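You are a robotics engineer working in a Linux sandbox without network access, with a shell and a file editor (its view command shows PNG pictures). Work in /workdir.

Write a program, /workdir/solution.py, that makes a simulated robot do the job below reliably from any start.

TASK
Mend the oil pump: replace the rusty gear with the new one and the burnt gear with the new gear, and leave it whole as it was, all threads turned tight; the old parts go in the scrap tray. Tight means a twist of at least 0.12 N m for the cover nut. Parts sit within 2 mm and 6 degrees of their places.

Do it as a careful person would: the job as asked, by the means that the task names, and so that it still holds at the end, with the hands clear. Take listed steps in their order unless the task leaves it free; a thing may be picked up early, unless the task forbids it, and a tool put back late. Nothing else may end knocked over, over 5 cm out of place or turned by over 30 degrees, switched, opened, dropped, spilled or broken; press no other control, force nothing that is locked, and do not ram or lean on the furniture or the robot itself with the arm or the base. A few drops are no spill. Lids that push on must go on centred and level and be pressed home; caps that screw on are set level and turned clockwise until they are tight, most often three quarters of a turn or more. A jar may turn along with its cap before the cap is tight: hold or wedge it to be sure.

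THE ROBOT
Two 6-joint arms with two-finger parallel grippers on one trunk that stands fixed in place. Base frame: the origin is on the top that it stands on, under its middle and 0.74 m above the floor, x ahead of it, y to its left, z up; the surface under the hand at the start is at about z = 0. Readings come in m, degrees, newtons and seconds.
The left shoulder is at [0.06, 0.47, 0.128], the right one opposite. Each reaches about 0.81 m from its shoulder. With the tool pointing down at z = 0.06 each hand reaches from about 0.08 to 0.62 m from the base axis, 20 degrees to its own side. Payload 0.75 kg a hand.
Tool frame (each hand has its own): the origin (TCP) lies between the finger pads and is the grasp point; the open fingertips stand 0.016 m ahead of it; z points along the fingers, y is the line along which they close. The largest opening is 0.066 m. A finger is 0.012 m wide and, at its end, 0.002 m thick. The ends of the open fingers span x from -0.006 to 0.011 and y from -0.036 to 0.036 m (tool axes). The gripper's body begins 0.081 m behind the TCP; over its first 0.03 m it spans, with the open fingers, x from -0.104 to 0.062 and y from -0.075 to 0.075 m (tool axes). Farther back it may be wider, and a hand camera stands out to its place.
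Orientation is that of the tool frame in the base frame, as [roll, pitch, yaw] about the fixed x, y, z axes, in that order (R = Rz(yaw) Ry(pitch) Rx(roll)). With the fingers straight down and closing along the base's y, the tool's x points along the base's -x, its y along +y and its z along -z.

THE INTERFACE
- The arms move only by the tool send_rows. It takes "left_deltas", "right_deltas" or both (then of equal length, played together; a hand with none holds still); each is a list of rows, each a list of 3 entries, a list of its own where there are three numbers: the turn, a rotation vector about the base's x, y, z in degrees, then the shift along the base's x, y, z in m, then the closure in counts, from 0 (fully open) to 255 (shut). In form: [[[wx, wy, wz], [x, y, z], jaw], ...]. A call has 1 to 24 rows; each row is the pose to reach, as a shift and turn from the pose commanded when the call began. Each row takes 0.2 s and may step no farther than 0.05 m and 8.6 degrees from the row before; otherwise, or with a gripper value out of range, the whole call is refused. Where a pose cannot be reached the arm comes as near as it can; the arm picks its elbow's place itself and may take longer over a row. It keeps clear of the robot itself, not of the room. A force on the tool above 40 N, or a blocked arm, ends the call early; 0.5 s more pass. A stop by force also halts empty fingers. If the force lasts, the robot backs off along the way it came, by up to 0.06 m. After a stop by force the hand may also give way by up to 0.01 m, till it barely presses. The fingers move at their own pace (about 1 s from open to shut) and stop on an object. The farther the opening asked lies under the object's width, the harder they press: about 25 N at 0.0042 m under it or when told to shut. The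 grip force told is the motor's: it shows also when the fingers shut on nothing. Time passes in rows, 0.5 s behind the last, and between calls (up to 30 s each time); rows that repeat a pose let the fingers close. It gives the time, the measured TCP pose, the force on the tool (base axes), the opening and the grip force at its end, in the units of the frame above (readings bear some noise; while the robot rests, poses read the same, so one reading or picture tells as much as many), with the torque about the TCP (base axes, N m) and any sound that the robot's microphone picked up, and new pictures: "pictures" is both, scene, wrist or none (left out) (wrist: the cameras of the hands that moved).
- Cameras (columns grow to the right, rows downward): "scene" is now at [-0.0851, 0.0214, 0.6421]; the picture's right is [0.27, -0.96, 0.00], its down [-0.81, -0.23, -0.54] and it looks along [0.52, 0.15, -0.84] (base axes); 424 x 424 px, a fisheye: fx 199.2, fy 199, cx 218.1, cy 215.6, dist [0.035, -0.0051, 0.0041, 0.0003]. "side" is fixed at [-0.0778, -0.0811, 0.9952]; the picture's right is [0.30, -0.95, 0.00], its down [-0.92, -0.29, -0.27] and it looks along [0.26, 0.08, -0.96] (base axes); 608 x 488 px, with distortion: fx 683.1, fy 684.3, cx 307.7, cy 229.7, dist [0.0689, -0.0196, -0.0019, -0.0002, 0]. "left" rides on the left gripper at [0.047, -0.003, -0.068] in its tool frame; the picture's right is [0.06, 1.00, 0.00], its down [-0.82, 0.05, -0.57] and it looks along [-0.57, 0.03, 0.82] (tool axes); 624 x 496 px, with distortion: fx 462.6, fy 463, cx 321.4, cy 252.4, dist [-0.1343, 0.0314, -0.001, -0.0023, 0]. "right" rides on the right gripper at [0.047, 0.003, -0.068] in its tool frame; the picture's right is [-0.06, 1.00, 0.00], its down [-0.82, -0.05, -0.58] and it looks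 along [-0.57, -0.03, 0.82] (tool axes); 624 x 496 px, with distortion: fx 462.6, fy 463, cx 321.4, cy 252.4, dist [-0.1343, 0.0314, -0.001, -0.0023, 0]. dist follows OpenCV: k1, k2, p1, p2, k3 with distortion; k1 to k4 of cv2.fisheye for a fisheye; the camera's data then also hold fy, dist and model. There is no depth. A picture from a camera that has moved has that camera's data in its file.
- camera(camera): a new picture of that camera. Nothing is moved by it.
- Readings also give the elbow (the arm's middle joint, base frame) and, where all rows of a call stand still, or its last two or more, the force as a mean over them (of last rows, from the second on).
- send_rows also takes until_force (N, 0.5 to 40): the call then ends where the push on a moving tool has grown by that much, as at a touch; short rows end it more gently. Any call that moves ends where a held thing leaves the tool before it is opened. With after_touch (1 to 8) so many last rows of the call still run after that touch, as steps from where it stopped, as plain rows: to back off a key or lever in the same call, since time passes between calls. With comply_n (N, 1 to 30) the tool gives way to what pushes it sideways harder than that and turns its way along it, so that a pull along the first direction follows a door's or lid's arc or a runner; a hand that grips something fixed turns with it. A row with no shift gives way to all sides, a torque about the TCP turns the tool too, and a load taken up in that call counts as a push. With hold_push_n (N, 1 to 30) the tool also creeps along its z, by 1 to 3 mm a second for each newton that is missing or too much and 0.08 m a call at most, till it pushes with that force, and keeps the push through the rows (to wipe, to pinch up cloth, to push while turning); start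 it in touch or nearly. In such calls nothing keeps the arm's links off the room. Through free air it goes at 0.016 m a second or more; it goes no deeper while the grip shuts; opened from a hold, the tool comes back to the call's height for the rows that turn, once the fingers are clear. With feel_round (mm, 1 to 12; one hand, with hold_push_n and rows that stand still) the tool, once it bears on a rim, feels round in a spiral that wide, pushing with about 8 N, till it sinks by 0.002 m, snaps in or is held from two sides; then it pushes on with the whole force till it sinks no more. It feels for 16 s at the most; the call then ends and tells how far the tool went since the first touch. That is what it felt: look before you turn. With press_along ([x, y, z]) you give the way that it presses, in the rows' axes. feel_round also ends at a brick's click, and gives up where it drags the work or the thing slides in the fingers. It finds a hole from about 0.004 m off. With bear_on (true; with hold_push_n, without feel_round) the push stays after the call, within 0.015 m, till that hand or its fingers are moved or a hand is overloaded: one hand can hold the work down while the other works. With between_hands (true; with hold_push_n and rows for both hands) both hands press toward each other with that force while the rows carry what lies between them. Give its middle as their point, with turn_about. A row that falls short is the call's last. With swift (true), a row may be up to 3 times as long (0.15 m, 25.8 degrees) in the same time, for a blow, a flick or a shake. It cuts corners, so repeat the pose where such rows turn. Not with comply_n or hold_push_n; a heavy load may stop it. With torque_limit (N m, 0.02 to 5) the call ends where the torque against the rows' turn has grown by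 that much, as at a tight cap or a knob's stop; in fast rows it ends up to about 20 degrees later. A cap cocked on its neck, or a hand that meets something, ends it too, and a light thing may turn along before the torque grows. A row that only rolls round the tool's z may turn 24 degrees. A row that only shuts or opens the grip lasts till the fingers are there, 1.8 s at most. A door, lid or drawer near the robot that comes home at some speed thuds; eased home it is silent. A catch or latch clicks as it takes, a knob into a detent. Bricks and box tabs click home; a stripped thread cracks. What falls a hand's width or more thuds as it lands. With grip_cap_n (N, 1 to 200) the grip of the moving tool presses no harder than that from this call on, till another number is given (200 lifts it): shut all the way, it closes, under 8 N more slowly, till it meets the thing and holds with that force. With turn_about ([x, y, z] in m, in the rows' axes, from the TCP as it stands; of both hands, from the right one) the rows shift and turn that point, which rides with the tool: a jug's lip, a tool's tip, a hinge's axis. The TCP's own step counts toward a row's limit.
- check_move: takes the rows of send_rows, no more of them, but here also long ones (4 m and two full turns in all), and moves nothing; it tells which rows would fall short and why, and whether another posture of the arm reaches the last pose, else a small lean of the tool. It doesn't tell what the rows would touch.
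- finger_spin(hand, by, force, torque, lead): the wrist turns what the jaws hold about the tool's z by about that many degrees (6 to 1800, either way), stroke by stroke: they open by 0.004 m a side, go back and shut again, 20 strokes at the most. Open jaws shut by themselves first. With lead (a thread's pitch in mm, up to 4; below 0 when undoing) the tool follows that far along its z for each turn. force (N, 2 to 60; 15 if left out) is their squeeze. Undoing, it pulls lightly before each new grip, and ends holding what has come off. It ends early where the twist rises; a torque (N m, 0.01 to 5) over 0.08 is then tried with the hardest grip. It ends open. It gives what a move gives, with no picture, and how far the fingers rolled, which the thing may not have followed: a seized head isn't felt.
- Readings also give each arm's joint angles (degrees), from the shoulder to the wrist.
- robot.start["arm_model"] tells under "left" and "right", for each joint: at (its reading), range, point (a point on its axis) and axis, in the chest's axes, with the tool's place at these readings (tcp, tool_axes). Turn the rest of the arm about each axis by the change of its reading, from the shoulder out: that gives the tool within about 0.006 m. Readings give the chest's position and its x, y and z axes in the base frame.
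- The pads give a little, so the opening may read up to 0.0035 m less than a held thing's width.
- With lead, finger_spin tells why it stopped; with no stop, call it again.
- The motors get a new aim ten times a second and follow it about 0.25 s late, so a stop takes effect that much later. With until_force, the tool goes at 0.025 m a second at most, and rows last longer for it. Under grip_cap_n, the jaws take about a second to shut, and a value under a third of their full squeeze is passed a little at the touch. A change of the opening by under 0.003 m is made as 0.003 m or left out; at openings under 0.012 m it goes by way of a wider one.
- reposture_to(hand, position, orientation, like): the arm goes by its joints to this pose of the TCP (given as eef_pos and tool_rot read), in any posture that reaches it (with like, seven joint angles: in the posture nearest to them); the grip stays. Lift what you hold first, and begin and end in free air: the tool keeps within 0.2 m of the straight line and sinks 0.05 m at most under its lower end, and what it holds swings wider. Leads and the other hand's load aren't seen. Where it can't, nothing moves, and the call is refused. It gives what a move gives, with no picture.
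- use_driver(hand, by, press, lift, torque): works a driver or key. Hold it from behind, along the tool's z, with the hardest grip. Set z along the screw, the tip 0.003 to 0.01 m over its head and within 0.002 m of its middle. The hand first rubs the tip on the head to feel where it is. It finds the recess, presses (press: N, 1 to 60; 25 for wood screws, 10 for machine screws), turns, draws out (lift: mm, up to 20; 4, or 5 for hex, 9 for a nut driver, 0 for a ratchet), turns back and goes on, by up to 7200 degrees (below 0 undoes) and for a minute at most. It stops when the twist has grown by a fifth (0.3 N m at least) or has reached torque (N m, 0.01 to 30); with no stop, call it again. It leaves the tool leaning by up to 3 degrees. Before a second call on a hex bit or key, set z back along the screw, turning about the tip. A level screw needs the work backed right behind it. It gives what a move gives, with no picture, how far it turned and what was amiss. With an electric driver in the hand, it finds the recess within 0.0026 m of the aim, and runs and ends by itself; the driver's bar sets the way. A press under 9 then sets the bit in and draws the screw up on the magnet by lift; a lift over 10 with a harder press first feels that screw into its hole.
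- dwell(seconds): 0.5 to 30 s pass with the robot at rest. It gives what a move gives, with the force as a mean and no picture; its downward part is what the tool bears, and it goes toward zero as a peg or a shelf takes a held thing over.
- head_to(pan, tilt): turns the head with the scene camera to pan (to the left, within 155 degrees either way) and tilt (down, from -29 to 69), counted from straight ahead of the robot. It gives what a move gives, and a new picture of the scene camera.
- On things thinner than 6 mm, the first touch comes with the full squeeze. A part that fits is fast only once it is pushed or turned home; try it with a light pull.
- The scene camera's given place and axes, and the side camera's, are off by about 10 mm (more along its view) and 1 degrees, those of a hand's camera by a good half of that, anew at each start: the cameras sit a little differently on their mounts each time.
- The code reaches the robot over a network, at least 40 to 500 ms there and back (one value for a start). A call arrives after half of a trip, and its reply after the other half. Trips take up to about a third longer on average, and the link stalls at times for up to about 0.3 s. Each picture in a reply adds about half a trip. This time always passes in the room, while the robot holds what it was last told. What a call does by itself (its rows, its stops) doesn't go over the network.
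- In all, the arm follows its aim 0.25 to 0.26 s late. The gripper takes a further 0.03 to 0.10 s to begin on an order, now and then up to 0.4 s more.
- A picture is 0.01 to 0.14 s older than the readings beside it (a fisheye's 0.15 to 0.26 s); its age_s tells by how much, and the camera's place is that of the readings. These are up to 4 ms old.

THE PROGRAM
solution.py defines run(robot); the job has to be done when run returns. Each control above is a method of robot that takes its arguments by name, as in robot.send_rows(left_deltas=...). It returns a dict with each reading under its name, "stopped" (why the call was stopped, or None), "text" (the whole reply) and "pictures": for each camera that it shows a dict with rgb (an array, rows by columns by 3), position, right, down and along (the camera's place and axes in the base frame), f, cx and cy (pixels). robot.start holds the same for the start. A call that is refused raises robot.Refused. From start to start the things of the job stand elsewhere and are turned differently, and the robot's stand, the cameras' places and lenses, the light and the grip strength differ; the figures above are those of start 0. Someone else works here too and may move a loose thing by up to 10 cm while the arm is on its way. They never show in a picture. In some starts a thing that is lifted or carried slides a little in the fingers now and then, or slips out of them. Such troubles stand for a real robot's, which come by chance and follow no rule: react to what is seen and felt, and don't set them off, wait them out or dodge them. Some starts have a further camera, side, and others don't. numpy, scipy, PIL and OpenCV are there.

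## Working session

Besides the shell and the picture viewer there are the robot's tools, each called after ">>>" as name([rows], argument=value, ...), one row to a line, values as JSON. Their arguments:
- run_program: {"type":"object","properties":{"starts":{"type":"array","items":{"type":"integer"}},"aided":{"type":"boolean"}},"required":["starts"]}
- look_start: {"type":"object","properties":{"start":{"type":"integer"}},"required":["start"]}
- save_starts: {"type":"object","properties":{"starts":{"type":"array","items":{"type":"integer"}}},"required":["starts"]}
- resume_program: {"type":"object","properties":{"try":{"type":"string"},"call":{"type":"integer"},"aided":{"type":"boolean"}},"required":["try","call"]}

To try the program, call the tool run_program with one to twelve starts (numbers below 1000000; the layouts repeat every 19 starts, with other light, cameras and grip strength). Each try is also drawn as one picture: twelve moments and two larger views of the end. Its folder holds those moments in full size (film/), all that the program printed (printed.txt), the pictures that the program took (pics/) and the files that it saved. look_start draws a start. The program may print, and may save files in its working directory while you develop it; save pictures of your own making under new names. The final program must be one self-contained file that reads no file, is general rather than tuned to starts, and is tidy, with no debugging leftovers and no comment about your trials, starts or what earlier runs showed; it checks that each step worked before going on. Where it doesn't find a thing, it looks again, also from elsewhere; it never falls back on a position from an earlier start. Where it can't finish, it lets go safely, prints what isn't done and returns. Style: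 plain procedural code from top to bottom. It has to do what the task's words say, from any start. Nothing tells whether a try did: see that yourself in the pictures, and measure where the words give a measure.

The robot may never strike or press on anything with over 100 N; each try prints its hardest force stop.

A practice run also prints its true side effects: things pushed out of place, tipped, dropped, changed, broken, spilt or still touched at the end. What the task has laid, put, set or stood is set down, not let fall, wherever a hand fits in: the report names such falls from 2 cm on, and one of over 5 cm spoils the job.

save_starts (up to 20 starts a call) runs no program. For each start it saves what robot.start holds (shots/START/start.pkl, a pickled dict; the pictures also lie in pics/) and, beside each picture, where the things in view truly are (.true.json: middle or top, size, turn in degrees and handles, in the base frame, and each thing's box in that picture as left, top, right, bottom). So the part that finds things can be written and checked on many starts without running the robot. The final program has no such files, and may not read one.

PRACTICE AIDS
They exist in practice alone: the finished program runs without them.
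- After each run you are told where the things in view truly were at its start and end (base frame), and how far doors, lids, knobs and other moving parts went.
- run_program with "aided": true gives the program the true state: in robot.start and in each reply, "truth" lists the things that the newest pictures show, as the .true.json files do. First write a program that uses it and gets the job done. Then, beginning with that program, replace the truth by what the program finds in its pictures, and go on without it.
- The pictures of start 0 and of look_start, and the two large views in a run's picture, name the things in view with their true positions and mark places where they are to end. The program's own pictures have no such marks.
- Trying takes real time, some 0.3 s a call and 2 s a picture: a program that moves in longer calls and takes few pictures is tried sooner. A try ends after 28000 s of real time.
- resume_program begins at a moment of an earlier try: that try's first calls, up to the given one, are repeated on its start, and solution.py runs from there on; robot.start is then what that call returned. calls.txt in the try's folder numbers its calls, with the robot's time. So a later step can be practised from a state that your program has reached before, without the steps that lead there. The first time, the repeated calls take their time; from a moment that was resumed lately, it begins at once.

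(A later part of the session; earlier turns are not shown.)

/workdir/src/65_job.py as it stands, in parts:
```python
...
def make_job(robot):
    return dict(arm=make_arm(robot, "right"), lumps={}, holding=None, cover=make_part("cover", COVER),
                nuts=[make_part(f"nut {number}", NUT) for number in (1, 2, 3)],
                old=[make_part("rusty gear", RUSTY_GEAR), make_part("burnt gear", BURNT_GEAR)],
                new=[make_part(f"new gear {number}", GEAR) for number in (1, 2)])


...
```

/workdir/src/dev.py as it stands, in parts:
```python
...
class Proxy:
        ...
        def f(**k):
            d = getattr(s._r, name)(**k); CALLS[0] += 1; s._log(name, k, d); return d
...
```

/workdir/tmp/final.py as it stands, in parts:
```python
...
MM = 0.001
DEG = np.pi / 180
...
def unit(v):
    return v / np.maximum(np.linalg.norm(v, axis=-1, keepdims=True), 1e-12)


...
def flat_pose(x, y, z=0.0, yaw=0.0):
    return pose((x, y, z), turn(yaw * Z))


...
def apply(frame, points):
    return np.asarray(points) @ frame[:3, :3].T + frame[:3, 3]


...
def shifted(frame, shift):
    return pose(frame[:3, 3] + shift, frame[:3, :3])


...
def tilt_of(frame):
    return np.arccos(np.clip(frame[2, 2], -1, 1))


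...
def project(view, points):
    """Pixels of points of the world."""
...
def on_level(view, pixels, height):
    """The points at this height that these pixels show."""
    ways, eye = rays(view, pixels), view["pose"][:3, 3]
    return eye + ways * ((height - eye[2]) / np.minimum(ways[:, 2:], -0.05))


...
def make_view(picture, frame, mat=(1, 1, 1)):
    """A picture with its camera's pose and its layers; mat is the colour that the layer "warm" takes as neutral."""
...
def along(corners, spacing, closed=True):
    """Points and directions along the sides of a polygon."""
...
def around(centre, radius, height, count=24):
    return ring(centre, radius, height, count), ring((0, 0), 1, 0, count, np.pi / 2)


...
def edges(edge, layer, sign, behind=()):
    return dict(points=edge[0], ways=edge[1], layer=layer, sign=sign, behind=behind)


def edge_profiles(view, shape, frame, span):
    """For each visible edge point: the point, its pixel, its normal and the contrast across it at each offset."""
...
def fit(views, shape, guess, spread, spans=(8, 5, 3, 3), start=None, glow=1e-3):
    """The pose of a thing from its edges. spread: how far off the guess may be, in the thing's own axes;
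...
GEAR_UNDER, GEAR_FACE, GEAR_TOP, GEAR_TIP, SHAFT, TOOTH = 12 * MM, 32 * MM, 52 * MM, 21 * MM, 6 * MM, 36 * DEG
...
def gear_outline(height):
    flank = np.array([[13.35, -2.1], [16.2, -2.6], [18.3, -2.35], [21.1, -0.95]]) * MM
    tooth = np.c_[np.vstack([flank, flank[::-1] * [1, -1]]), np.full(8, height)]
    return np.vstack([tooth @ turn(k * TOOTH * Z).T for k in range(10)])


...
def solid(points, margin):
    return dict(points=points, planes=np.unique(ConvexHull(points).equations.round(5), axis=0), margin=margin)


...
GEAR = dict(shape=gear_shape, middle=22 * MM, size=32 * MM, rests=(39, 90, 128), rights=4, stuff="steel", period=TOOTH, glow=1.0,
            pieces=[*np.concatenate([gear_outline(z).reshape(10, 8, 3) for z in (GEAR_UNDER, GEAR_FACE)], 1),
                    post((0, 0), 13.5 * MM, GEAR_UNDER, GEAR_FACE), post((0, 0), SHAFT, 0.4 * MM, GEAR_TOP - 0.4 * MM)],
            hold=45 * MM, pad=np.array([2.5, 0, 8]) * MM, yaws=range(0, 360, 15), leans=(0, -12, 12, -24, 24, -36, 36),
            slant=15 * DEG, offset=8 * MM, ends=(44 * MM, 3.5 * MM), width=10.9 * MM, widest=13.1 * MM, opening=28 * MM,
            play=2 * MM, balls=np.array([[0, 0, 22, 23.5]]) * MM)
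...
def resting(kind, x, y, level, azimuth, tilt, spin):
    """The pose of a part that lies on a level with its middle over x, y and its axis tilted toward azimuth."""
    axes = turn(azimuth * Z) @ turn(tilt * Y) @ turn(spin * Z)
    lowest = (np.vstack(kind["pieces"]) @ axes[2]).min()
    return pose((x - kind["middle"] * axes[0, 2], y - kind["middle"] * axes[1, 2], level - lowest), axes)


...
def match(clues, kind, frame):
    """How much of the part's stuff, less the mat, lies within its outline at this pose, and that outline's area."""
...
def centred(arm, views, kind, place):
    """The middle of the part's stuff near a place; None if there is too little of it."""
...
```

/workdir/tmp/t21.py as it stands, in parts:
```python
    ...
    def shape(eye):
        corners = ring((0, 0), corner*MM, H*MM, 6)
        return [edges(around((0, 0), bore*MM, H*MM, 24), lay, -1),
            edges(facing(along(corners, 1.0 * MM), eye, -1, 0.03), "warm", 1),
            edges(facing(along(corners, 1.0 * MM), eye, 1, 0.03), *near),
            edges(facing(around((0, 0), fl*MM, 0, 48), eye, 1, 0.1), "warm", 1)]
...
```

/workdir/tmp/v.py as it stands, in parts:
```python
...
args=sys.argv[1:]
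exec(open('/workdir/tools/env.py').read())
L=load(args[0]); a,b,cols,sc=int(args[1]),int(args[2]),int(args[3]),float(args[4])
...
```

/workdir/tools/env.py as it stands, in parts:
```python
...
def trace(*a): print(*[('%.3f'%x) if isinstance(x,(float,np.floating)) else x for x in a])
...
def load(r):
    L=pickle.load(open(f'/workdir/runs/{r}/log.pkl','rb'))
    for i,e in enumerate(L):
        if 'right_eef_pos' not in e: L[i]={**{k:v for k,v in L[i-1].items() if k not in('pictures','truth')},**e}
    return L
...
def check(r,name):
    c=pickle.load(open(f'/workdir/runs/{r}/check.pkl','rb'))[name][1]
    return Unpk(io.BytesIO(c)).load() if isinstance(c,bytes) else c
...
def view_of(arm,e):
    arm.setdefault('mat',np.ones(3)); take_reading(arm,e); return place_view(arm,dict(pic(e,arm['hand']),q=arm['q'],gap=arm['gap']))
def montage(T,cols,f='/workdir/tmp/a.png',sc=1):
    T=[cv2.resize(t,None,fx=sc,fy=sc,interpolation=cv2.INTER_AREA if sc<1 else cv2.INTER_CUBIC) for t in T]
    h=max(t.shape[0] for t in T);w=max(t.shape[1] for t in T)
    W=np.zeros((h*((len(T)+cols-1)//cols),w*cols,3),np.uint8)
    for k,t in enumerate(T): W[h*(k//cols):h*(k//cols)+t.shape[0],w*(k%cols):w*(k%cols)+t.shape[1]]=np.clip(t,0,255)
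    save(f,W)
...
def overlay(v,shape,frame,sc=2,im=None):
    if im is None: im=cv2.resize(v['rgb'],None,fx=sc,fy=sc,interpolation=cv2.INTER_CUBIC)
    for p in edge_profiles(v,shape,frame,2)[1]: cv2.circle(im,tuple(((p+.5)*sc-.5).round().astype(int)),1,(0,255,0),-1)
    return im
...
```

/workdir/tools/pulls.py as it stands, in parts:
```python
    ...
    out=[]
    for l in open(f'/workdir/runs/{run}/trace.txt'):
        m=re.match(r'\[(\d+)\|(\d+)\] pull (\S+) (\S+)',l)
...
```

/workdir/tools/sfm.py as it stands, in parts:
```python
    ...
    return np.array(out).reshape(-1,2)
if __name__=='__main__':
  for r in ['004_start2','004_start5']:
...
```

```bash
cd /workdir && cat > tmp/mkset.py <<'EOF'
exec(open('/workdir/tools/env.py').read())
import re
S=[]
for run in '020_start0 020_start12 024_start0 027_start0 028_start13 029_start50 029_start52 029_start53 029_start56 030_start38 038_start107 038_start109 038_start15'.split():
    try:
        L=load(run); C=pickle.load(open(f'/workdir/runs/{run}/check.pkl','rb')); job=check(run,'s4' if 's4' in C else list(C)[-1]); arm=job['arm']
    except Exception as e: print(run,'skip',repr(e)[:80]); continue
    idx=[int(m[1]) for l in open(f'/workdir/runs/{run}/trace.txt') if (m:=re.match(r'\[\d+\|(\d+)\] lying \[',l))]
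    if run=='038_start15': idx=idx[:14]
    for i in idx:
        P=[k for k in range(i+1) if 'right' in L[k]['pictures']][-2:]
        V=[view_of(arm,L[k]) for k in P]
        look_at=np.mean([on_level(v,[[321,150]],0.022)[0] for v in V],0)
        place=centred(arm,V,GEAR,look_at)
        if place is None: continue
        T=[(apply(job['fix'],t['centre']),t['tilt']) for t in L[i].get('truth') or [] if t['name']=='new gear' and 'centre' in t] if 'fix' in job else []
        t=min(T,key=lambda e:np.linalg.norm(e[0]-place)) if T else None
        if t is not None and np.linalg.norm(t[0]-place)>0.04: t=None
        S.append(dict(run=run,i=i,views=[{k:v for k,v in w.items() if k not in('png','smooth','layers')} for w in V],place=place,truth=t,arm={k:v for k,v in arm.items() if k in('room','load','mat')}))
        print(run,i,place*1e3,None if t is None else ((t[0]-place)*1e3,t[1]))
pickle.dump(S,open('/workdir/tmp/lying.pkl','wb'))
EOF
python tmp/mkset.py
```

```text
020_start0 400 [ 424.29 -227.26   22.  ] (array([ 7.29,  0.95, -2.  ]), 128)
020_start0 407 [ 427.21 -227.63   22.  ] (array([ 4.38,  1.31, -2.  ]), 128)
020_start0 442 [ 243.25 -218.14   22.  ] (array([ 3.23, -0.44, -1.  ]), 87)
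020_start0 447 [ 242.66 -218.25   22.  ] (array([ 3.81, -0.33, -1.  ]), 87)
020_start12 385 [ 226.75 -317.17   22.  ] (array([-0.95, -0.96,  1.  ]), 39)
020_start12 391 [ 228.24 -317.18   22.  ] (array([-2.44, -0.95,  1.  ]), 39)
020_start12 452 [ 240.74 -235.18   22.  ] (array([-1.79,  2.03, -1.  ]), 87)
020_start12 458 [ 240.01 -233.81   22.  ] (array([-1.06,  0.67, -1.  ]), 87)
020_start12 496 [ 208.81 -212.62   22.  ] (array([ 1.18, -0.47, -2.  ]), 90)
020_start12 502 [ 208.74 -211.85   22.  ] (array([ 1.24, -1.24, -2.  ]), 90)
024_start0 494 [ 424.44 -226.88   22.  ] (array([ 7.25,  0.83, -2.  ]), 128)
024_start0 502 [ 427.3  -227.63   22.  ] (array([ 4.38,  1.58, -2.  ]), 128)
024_start0 540 [ 245.66 -218.19   22.  ] (array([ 2.92, -1.13, -1.  ]), 87)
024_start0 547 [ 244.03 -217.79   22.  ] (array([ 4.56, -1.53, -1.  ]), 87)
027_start0 483 [ 424.58 -227.15   22.  ] (array([ 7.12,  1.1 , -2.  ]), 128)
027_start0 491 [ 427.3 -227.3   22. ] (array([ 4.39,  1.25, -2.  ]), 128)
027_start0 524 [ 248.55 -212.67   22.  ] (array([ 1.97,  0.41, -1.  ]), 87)
027_start0 531 [ 246.42 -211.93   22.  ] (array([ 4.09, -0.33, -1.  ]), 87)
028_start13 579 [ 177.74 -340.51   22.  ] (array([-4.27,  0.35, -1.  ]), 87)
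028_start13 586 [ 177.9  -340.41   22.  ] (array([-4.43,  0.26, -1.  ]), 87)
028_start13 619 [ 167.78 -193.29   22.  ] (array([0.1 , 0.06, 1.  ]), 39)
028_start13 626 [ 168.74 -192.85   22.  ] (array([-0.86, -0.38,  1.  ]), 39)
029_start50 428 [ 226.91 -317.37   22.  ] (array([-0.69, -0.79,  1.  ]), 39)
029_start50 435 [ 228.05 -317.41   22.  ] (array([-1.83, -0.75,  1.  ]), 39)
029_start52 551 [ 119.76 -201.85   22.  ] (array([-2.99,  2.38, -2.  ]), 90)
029_start52 557 [ 119.59 -200.98   22.  ] (array([-2.82,  1.51, -2.  ]), 90)
029_start52 576 [ 119.79 -201.71   22.  ] (array([-3.02,  2.24, -2.  ]), 90)
029_start52 582 [ 119.44 -201.02   22.  ] (array([-2.67,  1.55, -2.  ]), 90)
029_start52 601 [ 119.73 -202.02   22.  ] (array([-2.96,  2.55, -2.  ]), 90)
029_start52 607 [ 119.4 -200.9   22. ] (array([-2.63,  1.43, -2.  ]), 90)
029_start53 830 [ 162.39 -429.08   22.  ] None
029_start56 598 [ 586.71 -439.15   22.  ] None
029_start56 645 [ 359.98 -400.77   22.  ] (array([0.77, 1.93, 1.  ]), 39)
029_start56 653 [ 360.84 -400.5    22.  ] (array([-0.09,  1.66,  1.  ]), 39)
030_start38 520 [ 424.82 -227.31   22.  ] (array([ 6.73,  0.87, -2.  ]), 128)
030_start38 528 [ 427.11 -227.58   22.  ] (array([ 4.43,  1.14, -2.  ]), 128)
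030_start38 565 [ 246.06 -224.06   22.  ] (array([ 3.46, -0.41, -2.  ]), 90)
030_start38 571 [ 245.91 -224.24   22.  ] (array([ 3.61, -0.23, -2.  ]), 90)
038_start107 449 [ 225.91 -318.02   22.  ] (array([-0.63, -0.63,  1.  ]), 39)
038_start107 456 [ 227.52 -317.78   22.  ] (array([-2.25, -0.87,  1.  ]), 39)
038_start109 470 [ 119.65 -200.79   22.  ] (array([-2.43,  1.96, -2.  ]), 90)
038_start109 476 [ 119.73 -199.83   22.  ] (array([-2.51,  0.99, -2.  ]), 90)
038_start109 672 [ 544.04 -495.51   22.  ] None
038_start109 685 [ 165.43 -437.17   22.  ] None
038_start15 448 [ 274.74 -165.76   22.  ] (array([ 5.47, -0.05, -2.  ]), 130)
038_start15 580 [ 274.85 -165.91   22.  ] (array([ 5.36,  0.11, -2.  ]), 130)
038_start15 638 [ 275.47 -166.08   22.  ] (array([ 4.74,  0.27, -2.  ]), 130)
038_start15 646 [ 444.51 -484.73   22.  ] None
038_start15 692 [ 275.62 -166.05   22.  ] (array([ 4.59,  0.24, -2.  ]), 130)
038_start15 700 [ 278.85 -166.27   22.  ] (array([ 1.35,  0.46, -2.  ]), 130)
038_start15 739 [ 276.3  -167.93   22.  ] (array([ 4.92,  0.13, -2.  ]), 128)
038_start15 785 [ 276.03 -168.02   22.  ] (array([ 5.2 ,  0.22, -2.  ]), 128)
038_start15 793 [ 443.19 -484.44   22.  ] None
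038_start15 839 [ 276.05 -168.08   22.  ] (array([ 5.17,  0.29, -2.  ]), 128)
038_start15 853 [ 276.54 -168.05   22.  ] (array([ 4.68,  0.25, -2.  ]), 128)
038_start15 899 [ 276.1  -168.03   22.  ] (array([ 5.12,  0.23, -2.  ]), 128)
```

```bash
cd /workdir && cat > tmp/edgefit.py <<'EOF'
exec(open('/workdir/tools/env.py').read())
import time
def struck(planes, eye, ways, margin, reach=np.inf):
    """Which of these lines from the eye, of so many times their length, run into a convex solid grown by a margin."""
    slopes = ways @ planes[:, :3].T + 1e-12
    meets = (margin - planes @ np.r_[eye, 1]) / slopes
    return np.where(slopes < 0, meets, 0).max(1) < np.where(slopes > 0, meets, reach).min(1)

GEAR_SOLIDS=[solid(p,0)["planes"] for p in GEAR["pieces"]]
def whole_gear_shape(eye):
    """All edges of a gear that show from any side."""
    side = SHAFT * unit(np.cross(eye, Z))
    tips = gear_outline(0).reshape(10, 8, 3)[:, 3:5].reshape(-1, 3)
    found = [along(gear_outline(z), 1.8 * MM) for z in (GEAR_UNDER, GEAR_FACE)]
    found += [around((0, 0), SHAFT - 1.15 * MM, z, 20) for z in (0, GEAR_TOP)]
    found += [along(tip + np.outer([GEAR_UNDER, GEAR_FACE], Z), 3 * MM, False) for tip in tips]
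    found += [along(way * side + np.outer([1 * MM, GEAR_TOP - 1 * MM], Z), 1.2 * MM, False) for way in (-1, 1)]
    points, ways = (np.vstack(part) for part in zip(*found))
    hidden = np.any([struck(planes, eye, points - eye, -0.3 * MM, 1) for planes in GEAR_SOLIDS], 0)
    return [edges((points[~hidden], ways[~hidden]), "red", 0)]

def edge_scores(view, shape, frame, shifts, span):
    points, _, normals, steps = edge_profiles(view, shape, frame, span)
    if len(points) < 8: return np.zeros(len(shifts)),0
    steps = cv2.blur(cv2.dilate(np.clip(steps, 0, 0.25).astype(np.float32), np.ones((1, 7))), (5, 1))
    centre = apply(frame, points).mean(0)
    moved = project(view, centre + shifts) - project(view, centre)
    columns = np.clip((2 * (moved @ normals.T + span)).round().astype(int), 0, steps.shape[1] - 1)
    return steps[np.arange(len(points)), columns].sum(1), len(points)

def toppled(views, place, top=8):
    shifts = np.mgrid[-10:10.1:0.5, -10:10.1:0.5, 0:1].reshape(3, -1).T * MM
    tries=[]
    for tilt in GEAR["rests"]:
        for az in range(0,360,6):
            frame = resting(GEAR, *place[:2], 0, az*DEG, tilt*DEG, TOOTH/2)
            sc=[edge_scores(v, whole_gear_shape, frame, shifts, 60) for v in views]
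            s=sum(a for a,_ in sc)/max(sum(b for _,b in sc),1)
            tries.append((s.max(),tilt,az,shifted(frame,shifts[s.argmax()])))
    tries.sort(key=lambda e:-e[0])
    F=[(fit(views, whole_gear_shape, t[3], [0.002]*3+[0.08]*3, glow=GEAR["glow"]),t) for t in tries[:top]]
    return F,tries
if __name__=='__main__':
    S=pickle.load(open('/workdir/tmp/lying.pkl','rb')); sel=eval(sys.argv[1]); T=[]
    for k in sel:
        s=S[k]; V=[make_view(w,w['pose'],w['mat'])|dict(hidden=w['hidden'],tool=w['tool']) for w in s['views']]
        t0=time.time(); F,tries=toppled(V,s['place'])
        b=max(F,key=lambda e:e[0]['share']); f=b[0]
        err=None if s['truth'] is None else ((s['truth'][0]-apply(f['pose'],0.026*Z))*1e3).round(1)
        print(k,s['run'],s['i'],'truth',None if s['truth'] is None else s['truth'][1],'fit %.0f'%(tilt_of(f['pose'])/DEG),'err',err,'share %.2f n%d rank %d'%(f['share'],f['count'],F.index(b) if False else [id(x) for x in F].index(id(b))),'|',' '.join('%d/%d:%.3f:%.2f'%(t[1],t[2],t[0],g['share']) for g,t in F[:5]),'%.0fs'%(time.time()-t0),flush=True)
        for v in V:
            c=project(v,s['place']).astype(int)*2; im=overlay(v,whole_gear_shape,f['pose']); T.append(im[max(c[1]-200,0):c[1]+200,max(c[0]-200,0):c[0]+200])
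    montage(T[:12],4,sc=0.8)
EOF
python tmp/edgefit.py "[0,2,4,44,47,50]"
```

```text
0 020_start0 400 truth 128 fit 129 err [2.8 1.3 1.8] share 0.79 n344 rank 0 | 128/6:0.138:0.79 39/186:0.128:0.55 128/0:0.128:0.79 39/180:0.115:0.43 39/192:0.102:0.34 4s
2 020_start0 442 truth 87 fit 88 err [1.2 0.4 1.7] share 0.74 n324 rank 1 | 90/324:0.176:0.74 90/318:0.169:0.74 90/144:0.161:0.67 90/138:0.156:0.67 90/330:0.143:0.34 4s
4 020_start12 385 truth 39 fit 39 err [-0.  -0.2 -1.2] share 0.86 n403 rank 0 | 39/174:0.189:0.86 39/168:0.141:0.86 128/354:0.131:0.78 39/180:0.124:0.30 128/348:0.121:0.33 5s
44 038_start15 448 truth 130 fit 130 err [-0.4  0.2 -0.5] share 0.52 n241 rank 0 | 128/162:0.114:0.52 39/150:0.112:0.27 128/168:0.112:0.36 128/156:0.111:0.35 39/144:0.111:0.26 4s
47 038_start15 646 truth None fit 94 err None share 0.23 n107 rank 4 | 39/324:0.069:0.11 128/156:0.068:0.19 90/54:0.067:0.20 39/144:0.066:0.19 90/234:0.066:0.23 4s
50 038_start15 739 truth 128 fit 128 err [-0.6 -1.4 -1.3] share 0.81 n370 rank 2 | 128/138:0.107:0.81 90/318:0.106:0.34 128/132:0.105:0.81 39/312:0.104:0.38 128/312:0.104:0.28 4s
```

View /workdir/tmp/a.png

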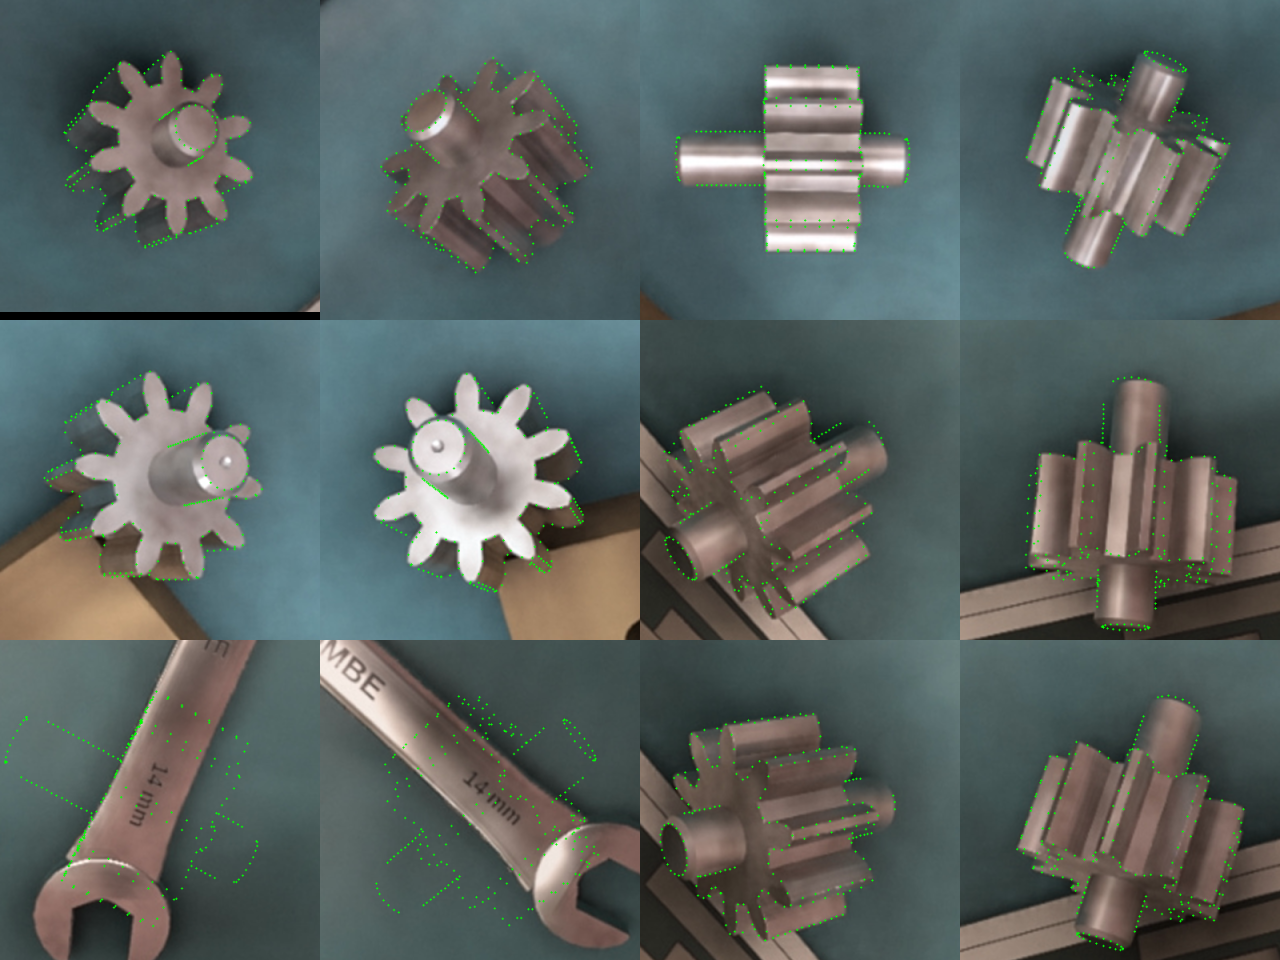

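```bash
cd /workdir && cat > tmp/edgefit2.py <<'EOF'
a=__import__('sys').argv
src=open('/workdir/tmp/edgefit.py').read().split("def toppled")[0]; exec(src)
def toppled(views, place, top=8):
    shifts = np.mgrid[-10:10.1:0.5, -10:10.1:0.5, 0:1].reshape(3, -1).T * MM
    tries=[]
    for tilt in GEAR["rests"]:
        for az in range(0,360,8):
            frame = resting(GEAR, *place[:2], 0, az*DEG, tilt*DEG, TOOTH/2)
            sc=[edge_scores(v, whole_gear_shape, frame, shifts, 60) for v in views]
            s=sum(a for a,_ in sc)/max(sum(b for _,b in sc),1)
            tries.append((s.max(),tilt,az,shifted(frame,shifts[s.argmax()])))
    tries.sort(key=lambda e:-e[0])
    F=[(fit(views, whole_gear_shape, t[3]@flat_pose(0,0,0,sp*DEG), [0.002]*3+[0.08]*3, (10,8,5,3,3), glow=GEAR["glow"]),t) for t in tries[:top] for sp in (0,-12,12)]
    return F,tries
S=pickle.load(open('/workdir/tmp/lying.pkl','rb')); sel=eval(a[1])
for k in sel:
    s=S[k]; V=[make_view(w,w['pose'],w['mat'])|dict(hidden=w['hidden'],tool=w['tool']) for w in s['views']]
    t0=time.time(); F,tries=toppled(V,s['place'])
    low=lambda f: apply(f['pose'],np.vstack(GEAR['pieces']))[:,2].min()*1e3
    F.sort(key=lambda e:-e[0]['share']); f=F[0][0]
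    oth=[g for g,_ in F if g['pose'][:3,2]@f['pose'][:3,2]<0.95]
    err=None if s['truth'] is None else ((s['truth'][0]-apply(f['pose'],0.026*Z))*1e3).round(1)
    print(k,s['run'][:3]+s['run'][9:],'T',None if s['truth'] is None else s['truth'][1],'fit %.0f'%(tilt_of(f['pose'])/DEG),err,'sh %.2f low %.1f'%(f['share'],low(f)),'| other', '%.0f %.2f low %.1f'%(tilt_of(oth[0]['pose'])/DEG,oth[0]['share'],low(oth[0])) if oth else '',flush=True)
EOF
export OMP_NUM_THREADS=1 OPENBLAS_NUM_THREADS=1; (python tmp/edgefit2.py "range(10,33)" > tmp/o1.txt & python tmp/edgefit2.py "range(33,56)" > tmp/o2.txt; wait); cat tmp/o1.txt tmp/o2.txt
```

```text
10 0240 T 128 fit 129 [2.8 1.3 1.8] sh 0.64 low -2.6 | other 50 0.57 low -1.6
11 0240 T 128 fit 128 [2.1 1.5 2.2] sh 0.80 low -2.7 | other 43 0.36 low -1.5
12 0240 T 87 fit 88 [ 1.4 -0.3  1.2] sh 0.76 low -1.2 | other 93 0.70 low -1.2
13 0240 T 87 fit 88 [ 2.7 -0.7  0.8] sh 0.59 low -0.7 | other 92 0.57 low -0.6
14 0270 T 128 fit 129 [2.7 1.5 2. ] sh 0.78 low -2.6 | other 51 0.69 low -1.7
15 0270 T 128 fit 129 [2.1 1.1 2.7] sh 0.76 low -3.3 | other 51 0.67 low -2.5
16 0270 T 87 fit 88 [1.6 0.2 1.3] sh 0.71 low -1.2 | other 93 0.65 low -1.3
17 0270 T 87 fit 88 [1.8 0.5 1. ] sh 0.74 low -0.9 | other 92 0.70 low -0.8
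18 02813 T 87 fit 87 [-0.5  0.   0.6] sh 0.76 low -0.6 | other 93 0.73 low -0.5
19 02813 T 87 fit 88 [-0.9 -0.   0.5] sh 0.71 low -0.3 | other 92 0.71 low -0.3
20 02813 T 39 fit 39 [ 0.3 -0.3  0. ] sh 0.87 low -0.7 | other 142 0.79 low -7.0
21 02813 T 39 fit 39 [ 0.1 -0.4  0.2] sh 0.87 low -0.8 | other 131 0.45 low -2.2
22 02950 T 39 fit 39 [ 0.  -0.1 -1. ] sh 0.87 low 0.3 | other 141 0.79 low -5.8
23 02950 T 39 fit 39 [-0.1 -0.2 -0.4] sh 0.86 low -0.3 | other 129 0.38 low -1.4
24 02952 T 90 fit 90 [-0.   1.  -0.4] sh 0.82 low 0.0 | other 90 0.73 low -0.0
25 02952 T 90 fit 90 [-0.   1.   0.1] sh 0.76 low -0.5 | other 90 0.72 low -0.6
26 02952 T 90 fit 90 [-0.2  0.8 -0.3] sh 0.80 low -0.1 | other 90 0.71 low -0.0
27 02952 T 90 fit 90 [0.  1.1 0.4] sh 0.67 low -0.8 | other 91 0.65 low -0.9
28 02952 T 90 fit 90 [ 0.1  1.2 -0.4] sh 0.77 low 0.0 | other 90 0.72 low -0.1
29 02952 T 90 fit 90 [0.1 0.9 0.3] sh 0.75 low -0.7 | other 90 0.69 low -0.7
30 02953 T None fit 86 None sh 0.19 low -1.9 | other 94 0.18 low -2.1
31 02956 T None fit 128 None sh 0.21 low -0.4 | other 35 0.18 low 1.0
32 02956 T 39 fit 39 [0.3 0.8 0.9] sh 0.80 low -1.7 | other 129 0.45 low -2.6
33 02956 T 39 fit 39 [0.5 0.8 0.3] sh 0.81 low -1.0 | other 131 0.38 low -2.8
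34 03038 T 128 fit 128 [2.4 1.1 1.9] sh 0.78 low -2.4 | other 51 0.70 low -1.7
35 03038 T 128 fit 128 [2.  1.  2.3] sh 0.84 low -2.8 | other 47 0.46 low -1.9
36 03038 T 90 fit 90 [1.5 0.4 0.9] sh 0.74 low -1.3 | other 90 0.70 low -1.2
37 03038 T 90 fit 90 [1.3 0.1 1.2] sh 0.81 low -1.6 | other 90 0.72 low -1.5
38 038107 T 39 fit 39 [-0.1 -0.  -0.5] sh 0.86 low -0.2 | other 141 0.78 low -6.4
39 038107 T 39 fit 39 [-0.3 -0.2  0. ] sh 0.87 low -0.7 | other 134 0.41 low -4.2
40 038109 T 90 fit 90 [0.  0.4 0.3] sh 0.81 low -0.7 | other 90 0.70 low -0.6
41 038109 T 90 fit 91 [0.2 0.5 0.2] sh 0.79 low -0.6 | other 90 0.71 low -0.5
42 038109 T None fit 88 None sh 0.21 low -3.2 | other 40 0.19 low -3.2
43 038109 T None fit 83 None sh 0.13 low 2.5 | other 97 0.13 low -5.7
44 03815 T 130 fit 130 [-0.5 -0.7 -1.1] sh 0.84 low 0.1 | other 130 0.37 low 0.1
45 03815 T 130 fit 130 [-0.3 -0.5 -1. ] sh 0.82 low -0.1 | other 39 0.33 low -2.1
46 03815 T 130 fit 130 [-0.1 -0.5 -1.4] sh 0.83 low 0.4 | other 125 0.36 low 0.6
47 03815 T None fit 86 None sh 0.22 low 1.6 | other 93 0.20 low -0.8
48 03815 T 130 fit 130 [-0.2 -0.5 -1.4] sh 0.79 low 0.4 | other 127 0.33 low 1.2
49 03815 T 130 fit 130 [-0.1 -0.6 -1.1] sh 0.85 low 0.2 | other 37 0.33 low 0.1
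50 03815 T 128 fit 128 [-0.6 -1.4 -1.3] sh 0.81 low 0.8 | other 37 0.43 low 1.0
51 03815 T 128 fit 128 [-0.8 -1.4 -1.2] sh 0.83 low 0.8 | other 89 0.36 low 1.5
52 03815 T None fit 86 None sh 0.23 low -2.7 | other 128 0.20 low 1.0
53 03815 T 128 fit 128 [-0.8 -1.3 -0.9] sh 0.82 low 0.4 | other 41 0.37 low 0.2
54 03815 T 128 fit 128 [-0.7 -1.3 -1.3] sh 0.82 low 0.8 | other 37 0.41 low 1.2
55 03815 T 128 fit 128 [-0.7 -1.3 -1.2] sh 0.82 low 0.7 | other 41 0.39 low 1.1
```

```bash
cd /workdir && wc -l src/*
```

```text
    91 src/10_base.py
   300 src/20_arm.py
   217 src/30_vision.py
    89 src/40_shapes.py
   156 src/45_room.py
   111 src/50_calib.py
   137 src/52_map.py
   166 src/55_survey.py
   147 src/57_parts.py
   313 src/60_handle.py
   353 src/65_job.py
    64 src/dev.py
  2144 total
```

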